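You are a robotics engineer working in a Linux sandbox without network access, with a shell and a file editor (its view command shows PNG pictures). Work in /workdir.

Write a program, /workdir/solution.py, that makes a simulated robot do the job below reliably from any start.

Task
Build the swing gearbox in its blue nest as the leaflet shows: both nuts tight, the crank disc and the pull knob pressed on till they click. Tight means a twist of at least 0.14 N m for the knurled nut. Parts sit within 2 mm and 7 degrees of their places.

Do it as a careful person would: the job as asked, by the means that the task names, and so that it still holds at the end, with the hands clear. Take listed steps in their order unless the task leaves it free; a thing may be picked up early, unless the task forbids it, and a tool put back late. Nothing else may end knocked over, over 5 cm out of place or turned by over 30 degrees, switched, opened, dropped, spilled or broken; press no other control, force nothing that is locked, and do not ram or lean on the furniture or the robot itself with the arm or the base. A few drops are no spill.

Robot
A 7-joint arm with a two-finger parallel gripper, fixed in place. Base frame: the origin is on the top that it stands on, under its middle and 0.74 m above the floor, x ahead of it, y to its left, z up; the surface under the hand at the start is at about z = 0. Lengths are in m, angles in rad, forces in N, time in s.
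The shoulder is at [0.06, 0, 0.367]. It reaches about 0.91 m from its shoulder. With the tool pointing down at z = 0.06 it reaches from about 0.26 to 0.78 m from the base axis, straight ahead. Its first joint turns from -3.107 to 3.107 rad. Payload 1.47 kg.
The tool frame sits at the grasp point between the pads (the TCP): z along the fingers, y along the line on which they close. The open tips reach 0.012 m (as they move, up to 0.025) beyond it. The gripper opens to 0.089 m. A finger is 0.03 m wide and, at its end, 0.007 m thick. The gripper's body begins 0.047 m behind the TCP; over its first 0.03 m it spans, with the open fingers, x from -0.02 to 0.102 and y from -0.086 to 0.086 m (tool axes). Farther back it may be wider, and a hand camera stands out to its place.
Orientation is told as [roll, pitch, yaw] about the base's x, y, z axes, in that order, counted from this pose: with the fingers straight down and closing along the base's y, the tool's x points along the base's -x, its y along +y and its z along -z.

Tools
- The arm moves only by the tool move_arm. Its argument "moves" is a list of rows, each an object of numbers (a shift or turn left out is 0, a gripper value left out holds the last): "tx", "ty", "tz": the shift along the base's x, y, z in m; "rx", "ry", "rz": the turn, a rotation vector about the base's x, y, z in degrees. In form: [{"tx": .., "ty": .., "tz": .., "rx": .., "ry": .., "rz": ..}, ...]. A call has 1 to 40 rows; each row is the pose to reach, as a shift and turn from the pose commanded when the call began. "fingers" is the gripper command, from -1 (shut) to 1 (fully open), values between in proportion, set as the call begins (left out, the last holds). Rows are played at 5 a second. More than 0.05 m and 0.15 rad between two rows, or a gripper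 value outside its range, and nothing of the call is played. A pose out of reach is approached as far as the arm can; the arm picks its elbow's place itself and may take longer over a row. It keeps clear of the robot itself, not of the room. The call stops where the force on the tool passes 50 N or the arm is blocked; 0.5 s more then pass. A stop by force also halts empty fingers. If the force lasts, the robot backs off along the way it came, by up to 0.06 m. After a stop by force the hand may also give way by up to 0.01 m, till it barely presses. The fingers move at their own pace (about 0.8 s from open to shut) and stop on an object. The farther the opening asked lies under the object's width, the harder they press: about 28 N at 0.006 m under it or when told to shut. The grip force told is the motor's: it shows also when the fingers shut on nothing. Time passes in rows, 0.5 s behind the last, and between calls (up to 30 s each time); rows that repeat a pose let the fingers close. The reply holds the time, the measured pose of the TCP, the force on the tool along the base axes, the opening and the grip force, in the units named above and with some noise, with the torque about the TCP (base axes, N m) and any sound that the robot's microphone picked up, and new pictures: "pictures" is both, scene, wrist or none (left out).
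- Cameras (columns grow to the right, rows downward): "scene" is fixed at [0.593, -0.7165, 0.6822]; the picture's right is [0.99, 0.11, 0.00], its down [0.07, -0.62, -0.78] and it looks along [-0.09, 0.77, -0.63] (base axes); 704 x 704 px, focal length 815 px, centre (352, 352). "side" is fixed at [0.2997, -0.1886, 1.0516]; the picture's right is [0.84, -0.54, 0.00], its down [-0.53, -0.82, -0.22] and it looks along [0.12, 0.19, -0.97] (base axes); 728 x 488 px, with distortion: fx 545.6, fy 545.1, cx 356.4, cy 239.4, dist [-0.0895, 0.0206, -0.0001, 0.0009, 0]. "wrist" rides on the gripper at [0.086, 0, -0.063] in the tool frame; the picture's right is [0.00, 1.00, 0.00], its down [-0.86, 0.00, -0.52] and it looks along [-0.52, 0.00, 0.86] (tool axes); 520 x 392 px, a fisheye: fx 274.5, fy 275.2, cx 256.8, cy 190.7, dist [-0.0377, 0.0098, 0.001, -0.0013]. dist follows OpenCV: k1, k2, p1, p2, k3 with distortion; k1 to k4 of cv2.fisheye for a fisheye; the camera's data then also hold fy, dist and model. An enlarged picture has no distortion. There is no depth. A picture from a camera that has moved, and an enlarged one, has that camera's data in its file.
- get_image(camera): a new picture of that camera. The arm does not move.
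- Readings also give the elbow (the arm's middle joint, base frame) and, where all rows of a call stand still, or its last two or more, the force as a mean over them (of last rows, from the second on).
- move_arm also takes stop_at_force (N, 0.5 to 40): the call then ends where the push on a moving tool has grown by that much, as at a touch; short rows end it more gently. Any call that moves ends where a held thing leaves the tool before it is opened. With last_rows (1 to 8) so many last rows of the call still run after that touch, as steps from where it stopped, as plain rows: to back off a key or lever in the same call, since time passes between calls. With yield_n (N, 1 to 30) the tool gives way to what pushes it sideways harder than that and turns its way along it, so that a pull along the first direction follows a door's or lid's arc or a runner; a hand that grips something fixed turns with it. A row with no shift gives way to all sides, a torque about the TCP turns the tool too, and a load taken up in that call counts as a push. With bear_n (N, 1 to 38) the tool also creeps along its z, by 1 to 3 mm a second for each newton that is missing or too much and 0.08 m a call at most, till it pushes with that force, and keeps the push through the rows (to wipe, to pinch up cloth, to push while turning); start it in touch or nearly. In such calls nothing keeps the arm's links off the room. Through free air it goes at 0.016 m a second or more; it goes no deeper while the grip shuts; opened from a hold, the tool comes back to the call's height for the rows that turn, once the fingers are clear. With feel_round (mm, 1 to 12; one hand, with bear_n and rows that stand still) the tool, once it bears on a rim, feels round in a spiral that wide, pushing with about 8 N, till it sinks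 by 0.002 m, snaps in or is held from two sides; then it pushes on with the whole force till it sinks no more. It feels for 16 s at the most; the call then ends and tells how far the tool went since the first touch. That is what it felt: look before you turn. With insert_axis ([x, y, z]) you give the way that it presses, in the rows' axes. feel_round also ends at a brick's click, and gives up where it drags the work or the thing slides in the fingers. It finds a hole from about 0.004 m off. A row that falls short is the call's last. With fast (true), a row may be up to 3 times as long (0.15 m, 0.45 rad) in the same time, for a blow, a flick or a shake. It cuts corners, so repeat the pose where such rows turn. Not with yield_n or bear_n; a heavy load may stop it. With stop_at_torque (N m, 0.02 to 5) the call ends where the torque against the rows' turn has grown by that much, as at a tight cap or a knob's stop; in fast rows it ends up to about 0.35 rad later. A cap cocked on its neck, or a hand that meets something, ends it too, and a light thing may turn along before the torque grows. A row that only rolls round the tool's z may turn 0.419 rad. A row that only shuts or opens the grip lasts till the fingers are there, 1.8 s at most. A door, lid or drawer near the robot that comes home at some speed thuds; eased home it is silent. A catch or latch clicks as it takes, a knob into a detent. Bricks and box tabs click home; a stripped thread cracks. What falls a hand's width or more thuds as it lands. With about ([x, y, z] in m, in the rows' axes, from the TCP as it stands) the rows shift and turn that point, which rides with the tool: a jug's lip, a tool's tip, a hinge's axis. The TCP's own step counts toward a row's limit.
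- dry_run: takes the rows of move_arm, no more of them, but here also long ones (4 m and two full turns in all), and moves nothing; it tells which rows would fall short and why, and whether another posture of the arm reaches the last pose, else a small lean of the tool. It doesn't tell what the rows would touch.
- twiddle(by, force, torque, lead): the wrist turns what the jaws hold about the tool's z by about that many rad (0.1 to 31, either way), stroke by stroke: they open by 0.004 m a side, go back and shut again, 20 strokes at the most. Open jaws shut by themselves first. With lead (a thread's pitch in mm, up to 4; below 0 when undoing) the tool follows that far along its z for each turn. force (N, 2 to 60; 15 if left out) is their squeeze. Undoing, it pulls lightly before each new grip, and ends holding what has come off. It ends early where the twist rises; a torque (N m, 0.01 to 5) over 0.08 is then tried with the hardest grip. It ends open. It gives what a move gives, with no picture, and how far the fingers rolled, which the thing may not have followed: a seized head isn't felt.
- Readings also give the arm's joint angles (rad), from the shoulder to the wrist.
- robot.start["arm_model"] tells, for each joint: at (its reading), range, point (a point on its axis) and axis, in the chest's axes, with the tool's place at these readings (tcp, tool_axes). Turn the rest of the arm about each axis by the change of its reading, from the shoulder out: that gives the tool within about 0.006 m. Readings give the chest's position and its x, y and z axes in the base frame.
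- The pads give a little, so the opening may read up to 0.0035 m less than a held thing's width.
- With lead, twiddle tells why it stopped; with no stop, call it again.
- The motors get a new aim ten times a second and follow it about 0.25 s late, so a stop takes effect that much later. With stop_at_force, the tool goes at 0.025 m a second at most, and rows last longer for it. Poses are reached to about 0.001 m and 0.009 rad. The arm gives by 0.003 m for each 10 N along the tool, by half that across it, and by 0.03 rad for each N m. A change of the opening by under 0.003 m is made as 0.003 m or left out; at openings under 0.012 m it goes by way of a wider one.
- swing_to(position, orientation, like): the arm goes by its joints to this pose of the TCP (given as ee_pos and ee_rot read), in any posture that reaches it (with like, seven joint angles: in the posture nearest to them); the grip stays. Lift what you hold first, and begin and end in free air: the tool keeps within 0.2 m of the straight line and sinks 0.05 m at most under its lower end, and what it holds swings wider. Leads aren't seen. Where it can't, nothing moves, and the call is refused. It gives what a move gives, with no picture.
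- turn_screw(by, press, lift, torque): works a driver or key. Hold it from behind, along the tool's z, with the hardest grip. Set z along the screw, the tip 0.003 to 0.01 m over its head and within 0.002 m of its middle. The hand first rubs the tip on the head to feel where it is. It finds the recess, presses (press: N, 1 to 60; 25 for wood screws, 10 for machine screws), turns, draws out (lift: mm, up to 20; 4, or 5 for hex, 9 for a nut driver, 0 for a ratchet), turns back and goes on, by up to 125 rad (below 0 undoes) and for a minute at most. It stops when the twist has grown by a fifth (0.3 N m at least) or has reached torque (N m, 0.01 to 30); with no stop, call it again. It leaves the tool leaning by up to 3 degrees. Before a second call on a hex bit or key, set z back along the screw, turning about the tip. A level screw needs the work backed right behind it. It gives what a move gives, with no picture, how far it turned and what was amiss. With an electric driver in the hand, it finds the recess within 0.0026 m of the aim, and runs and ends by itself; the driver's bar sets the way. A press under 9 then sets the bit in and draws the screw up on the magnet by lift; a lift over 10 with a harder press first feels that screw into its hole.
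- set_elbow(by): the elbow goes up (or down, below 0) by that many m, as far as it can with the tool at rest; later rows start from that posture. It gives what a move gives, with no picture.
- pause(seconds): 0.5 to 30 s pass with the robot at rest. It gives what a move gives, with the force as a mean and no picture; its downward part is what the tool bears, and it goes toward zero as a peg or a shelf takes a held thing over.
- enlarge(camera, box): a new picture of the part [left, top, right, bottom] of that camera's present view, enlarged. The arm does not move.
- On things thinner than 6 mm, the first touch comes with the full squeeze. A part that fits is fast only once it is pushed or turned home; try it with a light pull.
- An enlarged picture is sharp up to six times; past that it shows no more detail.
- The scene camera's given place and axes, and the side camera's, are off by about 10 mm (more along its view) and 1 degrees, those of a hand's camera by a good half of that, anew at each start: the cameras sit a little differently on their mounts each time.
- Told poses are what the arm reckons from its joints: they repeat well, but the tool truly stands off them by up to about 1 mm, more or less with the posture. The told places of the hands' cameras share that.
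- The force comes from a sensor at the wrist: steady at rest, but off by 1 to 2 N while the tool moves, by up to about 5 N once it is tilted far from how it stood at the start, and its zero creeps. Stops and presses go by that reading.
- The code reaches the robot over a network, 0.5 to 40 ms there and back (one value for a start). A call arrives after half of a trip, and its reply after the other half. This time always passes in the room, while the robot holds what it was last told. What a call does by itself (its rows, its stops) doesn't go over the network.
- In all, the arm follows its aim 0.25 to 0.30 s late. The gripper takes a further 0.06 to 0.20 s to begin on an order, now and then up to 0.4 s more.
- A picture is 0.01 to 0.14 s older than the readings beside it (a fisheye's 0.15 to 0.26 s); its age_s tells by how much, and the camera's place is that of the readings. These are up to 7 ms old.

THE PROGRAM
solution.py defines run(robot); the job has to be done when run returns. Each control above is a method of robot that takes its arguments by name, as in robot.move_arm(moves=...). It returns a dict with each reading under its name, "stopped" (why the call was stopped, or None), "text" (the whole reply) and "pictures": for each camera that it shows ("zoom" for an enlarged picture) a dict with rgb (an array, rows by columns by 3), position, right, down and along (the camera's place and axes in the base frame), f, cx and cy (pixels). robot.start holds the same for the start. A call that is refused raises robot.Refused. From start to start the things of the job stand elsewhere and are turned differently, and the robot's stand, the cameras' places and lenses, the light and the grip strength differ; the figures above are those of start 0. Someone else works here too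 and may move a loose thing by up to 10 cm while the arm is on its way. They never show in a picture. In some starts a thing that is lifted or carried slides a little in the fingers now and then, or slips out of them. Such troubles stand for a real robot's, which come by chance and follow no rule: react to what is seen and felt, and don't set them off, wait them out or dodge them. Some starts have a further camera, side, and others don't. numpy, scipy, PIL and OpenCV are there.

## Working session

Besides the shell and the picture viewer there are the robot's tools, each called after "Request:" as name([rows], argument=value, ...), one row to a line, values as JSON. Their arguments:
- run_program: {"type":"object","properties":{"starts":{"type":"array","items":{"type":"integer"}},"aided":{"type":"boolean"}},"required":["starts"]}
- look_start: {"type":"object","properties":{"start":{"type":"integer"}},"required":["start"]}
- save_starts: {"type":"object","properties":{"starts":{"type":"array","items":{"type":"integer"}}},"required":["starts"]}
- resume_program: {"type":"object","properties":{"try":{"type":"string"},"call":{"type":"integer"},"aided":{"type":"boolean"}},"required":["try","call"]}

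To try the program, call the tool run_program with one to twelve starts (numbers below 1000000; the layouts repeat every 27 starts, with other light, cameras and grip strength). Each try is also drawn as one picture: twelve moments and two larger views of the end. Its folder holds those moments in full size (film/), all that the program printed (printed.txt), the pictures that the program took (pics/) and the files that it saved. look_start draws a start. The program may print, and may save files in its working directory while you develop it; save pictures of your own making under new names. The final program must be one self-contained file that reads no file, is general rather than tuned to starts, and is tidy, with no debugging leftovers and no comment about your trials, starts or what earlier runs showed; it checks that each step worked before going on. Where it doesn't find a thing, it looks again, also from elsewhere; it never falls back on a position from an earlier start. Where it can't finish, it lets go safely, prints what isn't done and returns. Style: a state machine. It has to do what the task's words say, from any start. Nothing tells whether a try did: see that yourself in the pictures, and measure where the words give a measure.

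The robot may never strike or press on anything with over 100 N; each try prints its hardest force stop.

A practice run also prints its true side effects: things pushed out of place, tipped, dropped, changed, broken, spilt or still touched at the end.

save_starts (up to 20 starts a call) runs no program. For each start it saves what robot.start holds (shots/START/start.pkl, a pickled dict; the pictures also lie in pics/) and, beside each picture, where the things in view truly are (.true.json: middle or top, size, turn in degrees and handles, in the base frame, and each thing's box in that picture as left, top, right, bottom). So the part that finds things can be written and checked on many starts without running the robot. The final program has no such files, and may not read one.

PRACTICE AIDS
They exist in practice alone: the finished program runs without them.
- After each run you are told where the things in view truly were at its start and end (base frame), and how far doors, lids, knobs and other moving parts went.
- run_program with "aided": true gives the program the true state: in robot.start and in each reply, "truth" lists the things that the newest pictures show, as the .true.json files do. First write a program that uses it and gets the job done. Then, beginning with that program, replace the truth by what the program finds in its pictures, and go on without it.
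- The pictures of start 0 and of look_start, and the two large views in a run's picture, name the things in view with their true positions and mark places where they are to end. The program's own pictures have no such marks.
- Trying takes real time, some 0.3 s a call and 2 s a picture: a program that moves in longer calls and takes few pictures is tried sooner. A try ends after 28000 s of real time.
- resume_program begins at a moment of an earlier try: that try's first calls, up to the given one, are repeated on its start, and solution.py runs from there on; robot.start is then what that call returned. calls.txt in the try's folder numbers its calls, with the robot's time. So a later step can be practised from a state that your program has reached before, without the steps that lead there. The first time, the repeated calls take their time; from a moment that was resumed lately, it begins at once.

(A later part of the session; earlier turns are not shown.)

```bash
cd /workdir && cat src/a_geo.py src/b_models.py
```

```text
"""Builds the swing gearbox in its nest.

A state machine (class Job) surveys the bench, then takes each part through
find -> pick -> carry -> seat -> fasten -> check. Things are measured by fitting
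the edges of simple solid models to the hand camera's pictures.
Poses are 4 x 4 matrices in the base frame; shapes are written in mm.
"""
import copy
import itertools
from dataclasses import dataclass, field

import cv2
import numpy as np
from scipy.optimize import least_squares, linprog
from scipy.spatial.transform import Rotation

MM = 1e-3
DEG = np.pi / 180
X, Y, Z = np.eye(3)
DOWN = np.diag([-1.0, 1.0, -1.0, 1.0])
SHOULDER = np.array([0.06, 0.0, 0.367])
FULL_OPENING = 0.089


# ---------------------------------------------------------------- geometry

def wrap(angle):
    return (angle + np.pi) % (2 * np.pi) - np.pi


def unit(v):
    return v / np.maximum(np.linalg.norm(v, axis=-1, keepdims=True), 1e-12)


def pose(at=(0, 0, 0), turn=(0, 0, 0)):
    """The pose with this position and this rotation vector."""
    T = np.eye(4)
    T[:3, :3] = cv2.Rodrigues(np.array(turn, float))[0]
    T[:3, 3] = at
    return T


def frame(x, y, z, at):
    T = np.eye(4)
    T[:3] = np.column_stack([x, y, z, at])
    return T


def flat(x, y, z=0.0, yaw=0.0):
    return pose((x, y, z), (0, 0, yaw))


def along(axis, at):
    """A pose whose z is this axis, by the least turn from upright."""
    hinge = np.cross(Z, axis)
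    hinge = unit(hinge) if np.linalg.norm(hinge) > 1e-6 else X
    return pose(at, hinge * angle_between(Z, axis))


def inverse(T):
    return np.linalg.inv(T)


def apply(T, points):
    return np.asarray(points) @ T[:3, :3].T + T[:3, 3]


def shifted(T, by):
    return pose(by) @ T


def turned(T, turn, about=None):
    """T, turned by a rotation vector in the base's axes about a point (its own origin)."""
    about = T[:3, 3] if about is None else about
    return pose(about, turn) @ pose(-about) @ T


def turn_between(A, B):
    return Rotation.from_matrix(B[:3, :3] @ A[:3, :3].T).as_rotvec()


def angle_between(a, b):
    return np.arctan2(np.linalg.norm(np.cross(a, b)), np.dot(a, b))


def twist_between(A, B):
    return np.linalg.norm(turn_between(A, B))


def gap_between(A, B):
    return np.linalg.norm(A[:3, 3] - B[:3, 3])


def yaw_of(T):
    return np.arctan2(T[1, 0], T[0, 0])


def outward(point):
    """The level direction from the robot's column to a point."""
    return unit((point - SHOULDER) * [1, 1, 0])


def piece(z0, z1, r=0.0, top=None, size=None, at=(0, 0), hole=False, crisp=True):
    """An upright cylinder or cone (radius r to top), or a box (size) with corners of radius r.

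    Only the edges of crisp pieces are looked for in pictures.
    """
    core = (0, 0) if size is None else np.array(size) / 2 - r
    return np.r_[np.r_[at, core, r, r if top is None else top, z0, z1] * MM, hole, crisp]


class Shape:
    """A rigid thing: the union of its pieces, less those that are holes."""

    def __init__(self, *pieces):
        self.pieces = np.array(pieces)
        self.hole, self.crisp = self.pieces[:, 8:].T > 0
        rims = [[self.rim(p, p[4], p[6]), self.rim(p, p[5], p[7])] for p in self.pieces]
        self.hulls = [np.vstack([low[0], high[0]]) for (low, high), p in zip(rims, self.pieces) if not p[8]]
        self.rim_points, self.rim_tangents = map(np.vstack, zip(*itertools.chain(*itertools.compress(rims, self.crisp))))
        self.points = np.vstack(self.hulls)
        self.low, self.high = self.points.min(0), self.points.max(0)
        self.middle = (self.low + self.high) / 2
        self.radius = np.linalg.norm(self.points - self.middle, axis=1).max()

    @staticmethod
    def rim(p, r, z):
        """Points and tangents round a piece's outline."""
        step = max(1.2 * MM, (4 * (p[2] + p[3]) + 2 * np.pi * r) / 130)
        points, tangents = [], []
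        for k, sign in enumerate([(1, 1), (-1, 1), (-1, -1), (1, -1)]):
            corner = np.r_[p[:2] + p[2:4] * sign, z]
            count = max(3, round(np.pi / 2 * r / step)) if r > 0 else 0
            for a in (k + (np.arange(count) + 0.5) / max(count, 1)) * np.pi / 2:
                points.append(corner + r * np.array([np.cos(a), np.sin(a), 0]))
                tangents.append([-np.sin(a), np.cos(a), 0])
            a = (k + 1) * np.pi / 2
            normal, tangent = np.array([np.cos(a), np.sin(a), 0]), np.array([-np.sin(a), np.cos(a), 0])
            length = 2 * p[2 + k % 2]
            for s in np.linspace(0, length, int(np.ceil(length / step)) + 1)[:-1]:
                points.append(corner + r * normal + s * tangent)
                tangents.append(tangent)
        return np.array(points), np.array(tangents)

    def distance(self, points):
        """Signed distance from points, in the shape's axes, to its surface."""
        x, y, z = np.moveaxis(np.asarray(points, np.float32), -1, 0)
        solid, hollow = np.full(x.shape, 9.0, np.float32), -9.0
        for cx, cy, hx, hy, r0, r1, z0, z1, hole, _ in self.pieces.tolist():
            dx, dy = np.abs(x - cx) - hx, np.abs(y - cy) - hy
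            side = np.hypot(np.maximum(dx, 0), np.maximum(dy, 0)) + np.minimum(np.maximum(dx, dy), 0) - r0
            if r1 != r0:
                side -= (r1 - r0) * np.clip((z - z0) / (z1 - z0), 0, 1)
            if hole:
                hollow = np.maximum(hollow, -np.maximum(side, z0 - z))
                continue
            end = np.maximum(z0 - z, z - z1)
            outside = np.hypot(np.maximum(side, 0), np.maximum(end, 0))
            solid = np.minimum(solid, outside + np.minimum(np.maximum(side, end), 0))
        return np.maximum(solid, hollow)

    def edges(self, eye):
        """Points and tangents of the rims and of the upright outlines seen from an eye."""
        points, tangents = [self.rim_points], [self.rim_tangents]
        for p in self.pieces[self.crisp & ~self.hole]:
            s = np.linspace(0, 1, int(np.clip((p[7] - p[6]) / MM, 1, 14)) + 2)[1:-1, None]
            for sign in np.array([(1, 1), (-1, 1), (-1, -1), (1, -1)]):
                corner = p[:2] + p[2:4] * sign
                sight = eye[:2] - corner
                spread = np.arccos(min(1.0, p[4] / max(np.linalg.norm(sight), 1e-9)))
                for a in np.arctan2(sight[1], sight[0]) + np.array([-spread, spread])[:1 + (p[4] > 0)]:
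                    normal = np.array([np.cos(a), np.sin(a)])
                    if p[4] == 0 or np.all(normal * sign > 0):
                        low, high = np.r_[corner + p[4] * normal, p[6]], np.r_[corner + p[5] * normal, p[7]]
                        points.append(low + s * (high - low))
                        tangents.append(np.tile(unit(high - low), (len(s), 1)))
        return np.vstack(points), np.vstack(tangents)

    def hides(self, points, eye, slack):
        """Which points have the shape, grown by slack, between them and the eye."""
        way = eye - points
        length = np.linalg.norm(way, axis=1)
        way = way / length[:, None] + 1e-9
        a, b = (self.low - slack - points) / way, (self.high + slack - points) / way
        enter, leave = np.maximum(np.minimum(a, b).max(1), 0), np.minimum(np.maximum(a, b).min(1), length)
        hidden = leave > enter
        steps = np.r_[np.geomspace(0.004, 0.12, 9), np.linspace(0.16, 0.98, 17)]
        t = enter[hidden, None] + (leave - enter)[hidden, None] * steps
        hidden[hidden] = (self.distance(points[hidden, None] + t[..., None] * way[hidden, None]) < slack).any(1)
        return hidden


@dataclass
class Body:
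    """A shape at a pose."""
    shape: Shape
    pose: np.ndarray

    def distance(self, points):
        return self.shape.distance(apply(inverse(self.pose), points))

    @property
    def middle(self):
        return apply(self.pose, self.shape.middle)

    @property
    def points(self):
        return apply(self.pose, self.shape.points)


# ---------------------------------------------------------------- the things

# The plate's frame: origin on the bench under its middle, x along it away from the worm.
PINS = {'white': (-26, 0), 'idler': (0, 0), 'crank': (26, 0)}
STUDS = [(-9, -21.5), (47, 19)]
CRADLE_X, PLATE_TOP, PIN_TOP, STUD_TOP, COVER_TOP = -44.8, 14, 29.2, 47, 39

NEST = Shape(piece(0, 7.6, size=(171.4, 85.7)), piece(7.6, 15.95, size=(140.4, 82.5)),
             piece(8, 15.95, size=(118.5, 60.4), hole=True))
PLATE = Shape(piece(8, PLATE_TOP, 5.8, size=(115.6, 57.5)),
              *[p for at in PINS.values() for p in (piece(PLATE_TOP, PIN_TOP - 1, 2, at=at),
                                                    piece(PIN_TOP - 1, PIN_TOP, 2, top=1, at=at))],
              *[p for at in STUDS for p in (piece(PLATE_TOP, STUD_TOP - 1, 2.45, at=at),
                                            piece(STUD_TOP - 1, STUD_TOP, 2.45, top=1.45, at=at))],
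              *[piece(PLATE_TOP, 25.4, size=(12.8, 4), at=(CRADLE_X, y)) for y in (-14.8, 14.8)],
              *[piece(25.4, 32.4, size=(3, 4), at=(CRADLE_X + x, y)) for x in (-4.9, 4.9) for y in (-14.8, 14.8)])
RACKS = Shape(piece(0, 6, size=(180, 52), at=(-220, 50)), piece(0, 6, size=(48, 52), at=(-170, -60)),
              *[piece(6, 21, 2, at=(-220 + x, 50)) for x in (-57, 0, 57)],
              *[piece(6, 24, size=(12.8, 4), at=(-170, -60 + y)) for y in (-14.8, 14.8)])
WORKSPACE = Shape(piece(-80, 0, size=(124, 66)))
THREAD_PITCH = 0.8
TORQUE = 0.19                                   # N m, with a margin over the 0.14 that makes a nut tight
# The leaflet's frame: origin in the middle of its foot, y towards its back, where the bench ends.
LEAFLET = Body(Shape(piece(-2, 0, size=(420, 297), at=(0, 148.5))), pose(turn=X * 63.2 * DEG))
LEAFLET_BACK = Shape(piece(0, 4, size=(420, 193), at=(0, 96.5)), piece(0, 200, size=(300, 80), at=(0, 150)))
WALLS = Shape(piece(0, 1500, size=(200, 1600), at=(-700, 0)), piece(0, 1500, size=(1800, 200), at=(0, 500)))
ROBOT = [Body(Shape(piece(55, 100, size=(274, 344), at=(0, 50)), piece(0, 60, 100)), pose()),
         Body(Shape(piece(100, 112, 63, at=(60, 0)), piece(100, 430, 50, at=(60, 0))), pose()),
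         Body(Shape(piece(100, 1200, 30, at=(-105, 168))), pose())]


def mouth(r):
    """The rim of the bore in a part's underside."""
    return piece(0.2, 0.3, r)


WORM = Shape(piece(-20.4, -11, 2.4), piece(11, 20.4, 2.4), piece(-12.2, 12.2, 4.2, crisp=False))
CRANK = Shape(piece(0.2, 4.7, 18.9), piece(4.7, 17.8, 5.95), piece(17.8, 25.4, 4.5), piece(25.4, 33.2, 3),
              piece(33.2, 34, 3, top=2.3), mouth(2.3))
IDLER = Shape(piece(0.2, 7, 6.6), piece(7, 9.9, 17.95), piece(9.9, 19, 5.85), piece(15, 19, 2.1, hole=True),
              mouth(2.3))
WHITE = Shape(piece(0.2, 11.5, 8.25), piece(11.5, 18, 14.05), piece(18, 25.5, 4.5), piece(25.5, 35.3, 3),
              piece(35.3, 36.1, 3, top=2.3), mouth(2.3))
COVER = Shape(piece(0, 25, 6.2, size=(116, 58)), piece(25, 26.4, size=(12, 24), at=(-47, 0)),
              *[piece(22.5, 25, 4.9, at=PINS[name], hole=True) for name in ('white', 'crank')],
              *[piece(22.5, 25, 2.8, at=at, hole=True) for at in STUDS])
LABEL = Body(Shape(COVER.pieces[1]), pose(PLATE_TOP * MM * Z))       # the cover's red label, in the plate's frame
NUT = Shape(piece(0.1, 3.3, 5.5), piece(3.3, 12, 8.35), piece(0, 12, 2.8, hole=True))
KNOB = Shape(piece(0.2, 8.8, 6), piece(8.8, 11, 7.5, top=9.5, crisp=False), piece(11, 18, 9.5),
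             piece(18, 20, 9.5, top=7.5), mouth(3.3))
DISC = Shape(piece(0.2, 9.5, 12.5), piece(9.5, 11, 12.5, top=11), piece(11, 18, 2, at=(8, 0)), mouth(3.3))


def fingertip(opening):
    """How far the fingertips reach beyond the tool's origin."""
    return np.sqrt(0.055 ** 2 - (opening / 2 - 0.009) ** 2) - 0.0299


def fingers_shape(opening):
    """The ends of the fingers, exactly enough to measure by, in the tool's frame."""
    half, tip = opening / 2 / MM, fingertip(opening) / MM - 1.2
    return Shape(*[piece(tip - length, tip, size=(29.1, thick), at=(0, side * (half + out)))
                   for side in (-1, 1) for length, thick, out in [(15, 4.8, 5.2), (40, 2.8, 1.4)]])


def hand_shape(opening):
    """The parts of the hand that can hide things from its camera, in the tool's frame."""
    half, tip = opening / 2 / MM, fingertip(opening) / MM
    pieces = [piece(-110, -47, size=(42, 104))]
    for side in (-1, 1):
        pieces += [piece(tip - 17, tip - 1, size=(32, 7), at=(0, side * (half + 3.5))),
                   piece(tip - 50, tip - 17, size=(32, 13), at=(0, side * (half + 6.5))),
                   piece(tip - 66, tip - 48, size=(38, 26), at=(0, side * (half + 15))),
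                   piece(tip - 95, tip - 64, size=(38, 42), at=(0, side * (half + 22)))]
    return Shape(*pieces)


def hand_balls(opening):
    """Balls (x, y, z, radius) that cover the hand, in the tool's frame."""
    half, tip = opening / 2 / MM, fingertip(opening) / MM
    balls = [(x, side * (half + out), tip, 0) for x in (-14.5, 14.5) for side in (-1, 1) for out in (0, 7)]
    for back, out, radius, xs in [(3.5, 3.5, 3.5, (-12, -8, -4, 0, 4, 8, 12)), (10, 3.5, 3.5, (-12.5, -6, 0, 6, 12.5)),
                                  (22, 6, 6, (-11, -4, 4, 11)), (34, 6, 6, (-11, 0, 11)), (46, 7, 7, (-10, 10)),
                                  (58, 15, 13, (-7, 7)), (74, 37 - 0.21 * half, 14, (-6, 6))]:
        balls += [(x, side * (half + out), tip - back, radius) for x in xs for side in (-1, 1)]
    balls += [(0, y, -69, 23) for y in (-28, 0, 28)] + [(0, y, -100, 37) for y in (-20, 20)]
    balls += [(0, 0, -140, 48), (0, 0, -175, 57), (0, 0, -215, 50), (87, 0, -66, 23), (60, 0, -95, 14),
              (-47, 0, -93, 26), (-47, 0, -122, 26)]
    return np.array(balls) * MM


def room(tools, opening, bodies, floor=-1.0, load=None):
    """The least gap between the hand with its load, at each pose, and these bodies or a level floor."""
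    tools, balls = np.asarray(tools), hand_balls(opening)
    if load is not None:
        points = load.points[::max(1, len(load.points) // 50)]
        balls = np.vstack([balls, np.c_[points, np.zeros(len(points))]])
    centres = balls[:, :3] @ tools[:, :3, :3].transpose(0, 2, 1) + tools[:, None, :3, 3]
    gaps = centres[..., 2] - floor
    for body in bodies:
        gaps = np.minimum(gaps, body.distance(centres))
    return (gaps - balls[:, 3]).min(1)


@dataclass
class Grip:
    """A way to hold a part. The point pinched and the tool's pose are in the part's frame."""
    width: float
    middle: np.ndarray
    tool: np.ndarray
    pitch: float
    cost: float


PITCHES = (0, 3, 8, 14, 22, 32, 45, 60, 75, 90, 105, 120, 135)
SLIDES = (0, 6, 11)                             # how far from the middle of the pads a part is pinched
CORNERS = (*SLIDES, 12.8)


def either_way(values):
    return sorted({sign * value for value in values for sign in (1, -1)})


def grips(shape, width, height, length, reach, cost=0.0, turn=(0, 0, 0), pitches=PITCHES, slides=SLIDES):
    """The grips that pinch a part along an upright line of this length, with the tips about reach past its middle."""
    middle, tip = pose(height * MM * Z, turn), fingertip(width * MM)
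    line = apply(middle, np.outer(np.linspace(-0.5, 0.5, 21) * length * MM, Z))
    wider = [Body(Shape(p), pose()) for p in shape.pieces if p[4] > (width / 2 + 0.5) * MM]
    found = []
    for pitch, slide, share in itertools.product(either_way(pitches), either_way(slides), (1, 0.55, 0.1)):
        tool = middle @ pose(turn=Y * pitch * DEG) @ DOWN @ pose((slide * MM, 0, share * reach * MM - tip))
        x, _, z = apply(inverse(tool), line).T
        covered = np.mean((np.abs(x) < 14 * MM) & (z < tip - 0.5 * MM))
        if covered > max(0.4, 3.2 / length) and room([tool], width * MM, wider)[0] > MM:
            found.append(Grip(width * MM, middle[:3, 3], tool, abs(pitch) * DEG,
                              cost + 4 * (1 - covered) + 0.5 * (1 - share) + 0.05 * abs(slide) + 0.03 * abs(pitch)))
    return found


SPINS = np.array([flat(0, 0, 0, a * DEG) for a in range(0, 360, 10)])


@dataclass
class Kind:
    """A kind of part. From above it shows its colour at the height face, over this outline (a diameter, or sides)."""
    name: str
    shape: Shape
    colour: str
    face: float
    outline: tuple
    grips: list
    falls: tuple = ()                           # the tilts at which it can lie when it has fallen over
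    symmetry: np.ndarray = field(default_factory=SPINS.copy)        # the turns that leave it the same to grip
    mark: tuple = ()                            # points that are redder (1) or less red (-1) than the rest
    rest: tuple = (0, 0, 0)                     # how it is turned when it lies as it should
    shiny: bool = False                         # whether highlights would pass for its edges

    def lying(self, place, tilt=0.0):
        """The part at rest on a level surface, with its middle over a place."""
        body = Body(self.shape, pose(turn=Y * tilt * DEG) @ pose(turn=self.rest))
        return Body(self.shape, place @ shifted(body.pose, -np.r_[body.middle[:2], body.points[:, 2].min()]))

    def tilt(self, T):
        """How far a pose is tilted from the way the part should lie."""
        return abs(angle_between(T[:3, 2], Z) - np.linalg.norm(self.rest))

    def marks(self, T):
        return apply(T, np.array(self.mark[1]) * MM)

    def misturn(self, a, b=0):
        """The demerit of seating the part in the symmetric turn a when its mark asks for the turn b."""
        angle = abs(wrap((a - b) * 2 * np.pi / len(self.symmetry))) if self.mark else 0.0
        return 0.6 * angle / DEG if angle < 25 * DEG else np.inf


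WORM_KIND = Kind('steel worm', WORM, 'grey', 4, (42, 8),
                 grips(WORM, 42, 0, 5, 3, turn=X * 90 * DEG, pitches=(0,), slides=CORNERS)
                 + grips(WORM, 8.4, 0, 10, 3, pitches=(90, 80, 70, 60, 50), slides=CORNERS)
                 + grips(WORM, 8.4, 6, 10, 3, cost=1, pitches=(90, 80, 70, 60, 50), slides=CORNERS),
                 symmetry=np.vstack([SPINS, SPINS @ pose(turn=X * np.pi)]), rest=Y * 90 * DEG, shiny=True)
CRANK_KIND = Kind('black crank gear', CRANK, 'black', 4, (38,),
                  grips(CRANK, 11.9, 11.4, 12, 4.9) + grips(CRANK, 38.6, 2.7, 4.6, 1.5, cost=3), (90, 119))
IDLER_KIND = Kind('yellow idler gear', IDLER, 'yellow', 9, (36,),
                  grips(IDLER, 12, 14.7, 8, 3.4) + grips(IDLER, 36.7, 8.2, 3.5, 4, cost=3), (32, 90, 143, 180))
WHITE_KIND = Kind('white gear', WHITE, 'white', 16, (28,),
                  grips(WHITE, 9, 22, 7, 2.4) + grips(WHITE, 28.7, 14.7, 6.5, 4, cost=3), (62, 90, 122))
COVER_KIND = Kind('cover', COVER, 'grey', 14, (122, 66), grips(COVER, 58, 17, 16, 8),
                  symmetry=SPINS[::18], mark=(1, [(-47, y, 26.4) for y in (-8, 0, 8)]))
NUT_KIND = Kind('knurled nut', NUT, 'yellow', 8, (17,), grips(NUT, 16.7, 8, 8, 3.5), (49, 90, 180))
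KNOB_KIND = Kind('pull knob', KNOB, 'blue', 15, (20,), grips(KNOB, 19, 14.5, 7, 4.5), (70, 90, 180))
DISC_KIND = Kind('crank disc', DISC, 'red', 7, (25,), grips(DISC, 25, 5.5, 8, 3.3), (90, -157),
                 mark=(-1, [(8, y, z) for y in (-1, 0, 1) for z in (12, 14.5, 17)]))


@dataclass
class Step:
    """One step of the leaflet. Heights are in mm above the part's seat."""
    kind: Kind
    seat: np.ndarray                            # its pose in the plate's frame
    entry: float                                # where it first meets what it goes on
    landing: float = 0.0                        # where it comes to rest before it is fastened
    fastening: str = ''
    slack: float = 3.0                          # how far above its landing it may stop and yet be in
    lean: float = 25.0                          # by how many degrees the hand may lean as it seats it
    centring: bool = False                      # whether it must draw the plate to the nest's middle to clear the rim


def seat_at(place, height, turn=(0, 0, 0)):
    return pose(np.r_[place, height] * MM, turn)


STEPS = [Step(WORM_KIND, seat_at((CRADLE_X, 0), 28.2, X * 90 * DEG), 8.5, lean=45),
         Step(CRANK_KIND, seat_at(PINS['crank'], PLATE_TOP), 15.5, slack=11),
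         Step(IDLER_KIND, seat_at(PINS['idler'], PLATE_TOP), 15.5, slack=11),
         Step(WHITE_KIND, seat_at(PINS['white'], PLATE_TOP), 15.5, slack=11),
         Step(COVER_KIND, seat_at((0, 0), PLATE_TOP), 14, slack=1.7, centring=True),
         *[Step(NUT_KIND, seat_at(stud, COVER_TOP), 8, 4.7, 'screw', slack=1.7, lean=5) for stud in STUDS],
         Step(KNOB_KIND, seat_at(PINS['white'], 42), 8.5, 1, 'press'),
         Step(DISC_KIND, seat_at(PINS['crank'], 40.2), 8.3, 1, 'press')]
```

```bash
cd /workdir && ls runs | head -20; ls runs/001*/pics runs/002*/pics | head -40; cat src/d_arm.py
```

```text
002_start1
004_start4
005_start3
006_start3
007_start3
008_start23
009_start0
010_start13
010_start2
010_start5
010_start8
011_start30
011_start33
011_start34
011_start35
011_start37
011_start40
011_start41
011_start42
011_start43
runs/002_start1/pics:
000_scene.png


# ---------------------------------------------------------------- the arm

class Chain:
    """The arm's kinematics, for many postures at once."""

    FLIP = 2.65                                 # the fifth joint with the wrist flipped, for near work

    def __init__(self, start):
        model, chest = start['arm_model'], np.array(start['chest position'])
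        self.zero = np.array(model['at'])
        self.points = np.array(model['point']) + chest
        self.axes = unit(np.array(model['axis']))
        self.tool = frame(*model['tool_axes'], model['tcp'] + chest)
        self.low, self.high = np.array(model['range']).T
        self.low[3] = 0.33                      # the elbow stays on this side of straight
        self.twists = np.zeros((7, 4, 4))
        for twist, point, axis in zip(self.twists, self.points, self.axes):
            twist[:3, :3] = np.cross(np.eye(3), axis)
            twist[:3, 3] = np.cross(point, axis)

    def forward(self, q):
        """The tool's poses, and a point and the direction of each joint's axis."""
        T = np.tile(np.eye(4), (len(q), 1, 1))
        points, axes = [], []
        for i, twist in enumerate(self.twists):
            points.append(T[:, :3, :3] @ self.points[i] + T[:, :3, 3])
            axes.append(T[:, :3, :3] @ self.axes[i])
            a = (q[:, i] - self.zero[i])[:, None, None]
            T = T @ (np.eye(4) + np.sin(a) * twist + (1 - np.cos(a)) * twist @ twist)
        return T @ self.tool, np.stack(points, 1), np.stack(axes, 1)

    def postures(self, tools):
        """The ways to reach tool poses, with the wrist plain or flipped: the pose's index, joints, strain."""
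        tools = np.asarray(tools)
        bearing = np.arctan2(tools[:, 1, 3], tools[:, 0, 3] - SHOULDER[0])
        upright = Rotation.from_rotvec(np.cross(-tools[:, :3, 2], Z)).apply(tools[:, :3, 0])
        roll = bearing - np.arctan2(upright[:, 1], upright[:, 0])
        seeds = []
        for flip, bend in [(0, 0.8), (self.FLIP, -0.5), (-self.FLIP, -0.5)]:
            seeds.append(np.tile([0, 0.3, 0, 2.1, flip, bend, 0], (len(tools), 1)))
            seeds[-1][:, 0], seeds[-1][:, 6] = bearing, wrap(roll - flip)
        index = np.tile(np.arange(len(tools)), 3)
        q, strain = self.solve(tools[index], np.vstack(seeds))
        found = np.isfinite(strain)
        return index[found], q[found], strain[found]

    def solve(self, tools, seeds, passing=False):
        """Joint angles for tool poses, near the seeds, and their strain (infinite if out of reach).

        Unless it is only passing through, the arm keeps its elbow up and its wrist easy.
        """
        tools = np.asarray(tools)
        q = seeds + np.zeros((len(tools), 7))
        margin = np.array([0.2, 0.2, 0.2, 0.2, 0.2, 0.2, 0.25])
        weight = np.array([0, 0, 0.4, 0, 0.2, 0, 0]) * (not passing)
        flipped = np.abs(q[:, 4]) > np.pi / 2
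        easy = np.outer(flipped * np.sign(q[:, 4]) * self.FLIP, np.arange(7) == 4)
        for _ in range(30):
            T, points, axes = self.forward(q)
            miss = np.hstack([400 * (tools[:, :3, 3] - T[:, :3, 3]),
                              50 * np.cross(T[:, :3, :3], tools[:, :3, :3], axis=1).sum(2)])
            J = np.concatenate([400 * np.cross(axes, T[:, None, :3, 3] - points), 100 * axes], 2)
            excess = q - np.clip(q, self.low + margin, self.high - margin)
            stiffness = weight + 0.05 + 150 * (excess != 0)
            step = np.linalg.solve(J @ J.transpose(0, 2, 1) + stiffness[:, None] * np.eye(7),
                                   J @ miss[..., None] - (weight * (q - easy) + 150 * excess)[..., None])[..., 0]
            q = q + step * np.minimum(1, 0.25 / (np.abs(step).max(1, keepdims=True) + 1e-9))
            if np.abs(step).max() < 2e-3:
                break
        strain = (3 * weight * (q - easy) ** 2 + 150 * excess ** 2).sum(1) + 0.3 * flipped
        strain += 3 * np.maximum(0.9 - q[:, 3], 0) ** 2 + 10 * np.maximum(q[:, 3] - 2.8, 0) ** 2
        reached = (np.linalg.norm(miss, axis=1) < 0.5) & ((np.abs(q[:, 2]) < 0.9) | passing)
        reached &= np.all((q > self.low + 0.08) & (q < self.high - 0.08), 1)
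        return q, np.where(reached, strain, np.inf)

    def link_balls(self, q):
        """Centres and radii of balls that cover the forearm and the wrist."""
        points = self.forward(q)[1]
        forearm = [points[:, 3] + s * (points[:, 4] - points[:, 3]) for s in np.linspace(0, 0.8, 5)]
        return np.stack(forearm + [points[:, 4], points[:, 6]], 1), np.array([0.06] * 5 + [0.07, 0.055])


def effort(start, end):
    """How much of a way it is from one posture to another; a flip of the wrist counts extra."""
    return 0.45 * np.abs(end - start).max(-1) + 3 * (np.abs(end[..., 4] - start[..., 4]) > 1.5)


class Trouble(Exception):
    """A step that did not work; the state machine decides what follows."""


class Arm:
    """Moves the hand, clear of what is known to stand about."""

    CLUTTER = 0.040                             # no loose part stands higher
    MARGIN = 0.015
    UNKNOWN = 0.285                             # nor does the leaflet
    STRIDE = np.array([1.5, 1.2, 0.8, 1.5, 0.55, 1.2, 5.0])     # how far each joint turns in one swing
    LOW_ARCHES = [(0.015, [0.5]), (0.04, [0.5]), (0.03, [0.3, 0.7]), (0.09, [0.5]), (0.05, [0, 0.5, 1])]
    HIGH_ARCHES = [(0.12, [0.1, 0.5, 0.9]), (0.2, [0, 0.5, 1]), (0.12, np.arange(7) / 6), (0.3, np.arange(7) / 6)]

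    def __init__(self, robot):
        self.robot = robot
        self.chain = Chain(robot.start)
        self.floor = self.UNKNOWN               # the height that the hand stays over in free air
        self.furniture = []                     # bodies that the whole arm keeps clear of
        self.work = []                          # bodies that the hand only passes over
        self.load = None                        # the held body, in the tool's frame
        self.pinched = None                     # the width of what the fingers squeeze
        self.clicked = False                    # whether a click has been heard since this was last cleared
        self.read(robot.start)

    def read(self, reply, aimed=None):
        """Takes in a reply. The pose aimed at, which the next rows count from, holds if the tool is about there."""
        self.tool = pose(reply['ee_pos'], Rotation.from_euler('xyz', reply['ee_rot']).as_rotvec()) @ DOWN
        there = aimed is not None and gap_between(aimed, self.tool) < 1.8 * MM and twist_between(aimed, self.tool) < DEG
        self.aimed = aimed if there else self.tool
        self.q = np.array(reply['joint angles'])
        self.opening = reply['opening']
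        self.clicked |= any(sound in str(reply.get('heard')) for sound in ('snap', 'click'))
        self.still = False
        return reply

    def rest(self):
        """Lets the arm come to rest, as a picture is older than the readings beside it."""
        if not self.still:
            self.read(self.robot.pause(seconds=0.5), self.aimed)
            self.still = True

    def play(self, tools, **options):
        """Plays rows through these poses."""
        rows = [dict(zip(('tx', 'ty', 'tz', 'rx', 'ry', 'rz'),
                         np.r_[T[:3, 3] - self.aimed[:3, 3], turn_between(self.aimed, T) / DEG].tolist()))
                for T in tools]
        if 'opening' in options:
            options['fingers'] = float(np.clip(2 * options.pop('opening') / FULL_OPENING - 1, -1, 1))
        return self.read(self.robot.move_arm(moves=rows, **options), None if 'bear_n' in options else tools[-1])

    def line(self, goal, step=0.03, **options):
        """Goes straight to a pose. Tells why it was stopped, if it was."""
        start = self.aimed
        turn, shift = turn_between(start, goal), goal[:3, 3] - start[:3, 3]
        count = int(np.clip(np.ceil(max(np.linalg.norm(shift) / step, np.linalg.norm(turn) / 0.14)), 1, 40))
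        stopped = self.play([shifted(turned(start, s * turn), s * shift) for s in np.arange(1, count + 1) / count],
                            **options)['stopped']
        if stopped and 'on the row' in stopped:
            share = (self.tool[:3, 3] - start[:3, 3]) @ shift / max(shift @ shift, 1e-9)
            self.aimed = shifted(turned(start, np.clip(share, 0, 1) * turn), share * shift)
        return stopped

    def stay(self, rows, **options):
        return self.play([self.aimed] * rows, **options)

    def open_to(self, opening):
        self.pinched = None
        if abs(opening - self.opening) > 2 * MM:
            self.stay(1, opening=opening)

    def pinch(self, width):
        """Squeezes something of this width. Tells whether it is there."""
        self.pinched = width
        self.stay(1, opening=width - 8 * MM)
        return -4 * MM < self.opening - width < 2 * MM

    def release(self):
        self.load = None
        if self.pinched:
            self.open_to(max(self.opening, self.pinched) + 8 * MM)

    def feel_to(self, goal, near, step=0.005, forces=(3.5, 3.5)):
        """Goes straight for a pose till it meets something; after a stop farther off than near it tries again."""
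        for force in forces:
            stopped = self.line(goal, step, stop_at_force=force)
            if not stopped or gap_between(self.tool, goal) < near or self.dropped():
                break
        return stopped

    def dropped(self):
        return self.load is not None and self.opening < self.pinched - 5 * MM

    def holds(self):
        return self.load is not None and not self.dropped()

    def rise(self, direction=Z):
        """Draws the hand back into free air. A held thing that resists is let go."""
        for _ in range(3):
            goal = self.cleared([self.aimed], direction, self.opening, self.load)[0]
            if gap_between(self.aimed, goal) < 1.5 * MM:
                break
            stopped = self.line(goal, 0.012, **({} if self.load is None else {'stop_at_force': 12}))
            if stopped and self.load is not None and not self.dropped():
                self.release()
                raise Trouble('the part would not come up')

    def cleared(self, tools, backs, opening, load):
        """These poses, each drawn back along its direction till the hand and its load are in free air."""
        tools = np.array(tools)
        for _ in range(40):
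            lack = 5 * MM - room(tools, opening, self.work, self.floor, load)
            if lack.max() < 0.5 * MM:
                break
            tools[:, :3, 3] += backs * np.maximum(lack, 0)[:, None]
        return tools

    def arm_room(self, q):
        centres, radii = self.chain.link_balls(q)
        gaps = centres[..., 2] - self.floor
        for body in self.furniture + ROBOT[::2]:
            gaps = np.minimum(gaps, body.distance(centres))
        return (gaps - radii).min(1)

    def free_room(self, q, opening):
        """The gap in free air at each posture; over the bench a small one counts as enough."""
        tools = self.chain.forward(q)[0]
        low = room(tools, opening, self.work, self.floor, self.load) + self.MARGIN - 3 * MM
        beside = room(tools, opening, self.furniture + ROBOT, load=self.load)
        return np.minimum.reduce([low, beside, self.arm_room(q)])

    def passable(self, stops):
        """Whether the swings through these postures are direct and clear; only near its ends may the way be tight."""
        legs = np.linspace(stops[:-1], stops[1:], 48, axis=1)
        tips = [self.chain.forward(leg)[0][:, :3, 3] for leg in legs]
        if any(np.linalg.norm(p - np.linspace(p[0], p[-1], len(p)), axis=1).max() > 0.16
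               or p[:, 2].min() < min(p[0, 2], p[-1, 2]) - 0.035 for p in tips):
            return False
        tips, gaps = np.vstack(tips), self.free_room(np.vstack(legs), self.opening)
        needed = np.min([gaps[i] - 2 * MM + 0.15 * np.linalg.norm(tips - tips[i], axis=1) for i in (0, -1)], 0)
        return np.all(gaps >= np.minimum(needed, self.MARGIN))

    def aside(self, q):
        """A posture near this one in which the hand has more room."""
        tool = self.chain.forward(q[None])[0][0]
        near, strain = self.chain.solve([shifted(tool, apply(spin, (0.08, 0, 0.03))) for spin in SPINS[::3]], q)
        near = np.vstack([q, near[np.isfinite(strain)]])
        return near[np.argmax(self.free_room(near, self.opening) + self.free_room((near + q) / 2, self.opening))]

    def arches(self, start, end, rise, shares):
        """Postures at these shares of the way between two others, with the hand raised, and perhaps moved in or out."""
        share = np.array(shares)[:, None]
        seeds = start + share * (end - start)
        tools = self.chain.forward(seeds)[0]
        ends = self.chain.forward(np.array([start, end]))[0][:, 2, 3]
        tools[:, 2, 3] = ends[0] + share[:, 0] * (ends[1] - ends[0]) + rise
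        for out, passing in itertools.product((0, 0.06, -0.06, -0.15), (False, True)):
            vias, strain = self.chain.solve([shifted(T, out * outward(T[:3, 3])) for T in tools], seeds, passing)
            if np.isfinite(strain).all():
                yield vias

    def routes(self, start, end):
        """Ever wider ways from one posture to another, as the postures to swing through."""
        yield np.array([start, end])
        for arches, sidestep in itertools.product((self.LOW_ARCHES, self.HIGH_ARCHES), (False, True)):
            first, last = ([start, self.aside(start)], [self.aside(end), end]) if sidestep else ([start], [end])
            for arch in arches:
                for vias in self.arches(first[-1], last[0], *arch):
                    yield np.array([*first, *vias, *last])

    def travel(self, goal, q):
        """Goes through free air to a pose, in the posture q. Tells whether there was a way."""
        near = np.abs(q - self.q).max() < 0.35 and gap_between(self.tool, goal) < 0.02
        stops = np.array([self.q, q]) if near else next(filter(self.passable, self.routes(self.q, q)), None)
        if stops is None:
            return False
        stops = np.vstack([np.linspace(a, b, 2 + int(np.max(np.abs(b - a) / self.STRIDE)))[1:]
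                           for a, b in zip(stops, stops[1:])])
        for tool, like in zip([*self.chain.forward(stops)[0][:-1], goal], stops):
            orientation = Rotation.from_matrix((tool @ DOWN)[:3, :3]).as_euler('xyz')
            try:
                reply = self.robot.swing_to(position=tool[:3, 3].tolist(), orientation=orientation.tolist(),
                                            like=like.tolist())
            except self.robot.Refused:
                return False
            if self.read(reply, tool)['stopped']:
                raise Trouble('stopped on the way: ' + reply['stopped'])
        return gap_between(self.tool, goal) < 5 * MM

    def take(self, ways):
        """Travels to the start of the best of these ways that it can get to; gives that way, or None."""
        for way in sorted(ways, key=lambda way: way.cost + 0.3 * effort(self.q, way.q))[:20]:
            if self.travel(way.before, way.q):
                return way
        return None

    def reach_best(self, tools, costs):
        """Travels to the cheapest of these poses that is free and in reach. Tells whether there was a way."""
        tools = np.asarray(tools)
        index, q, strain = self.chain.postures(tools)
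        costs = np.asarray(costs)[index] + strain + effort(self.q, q)
        costs[self.free_room(q, self.opening) < 0.8 * self.MARGIN] = np.inf
        return any(np.isfinite(costs[i]) and self.travel(tools[index[i]], q[i]) for i in np.argsort(costs)[:8])ls: cannot access 'runs/001*/pics': No such file or directory
```

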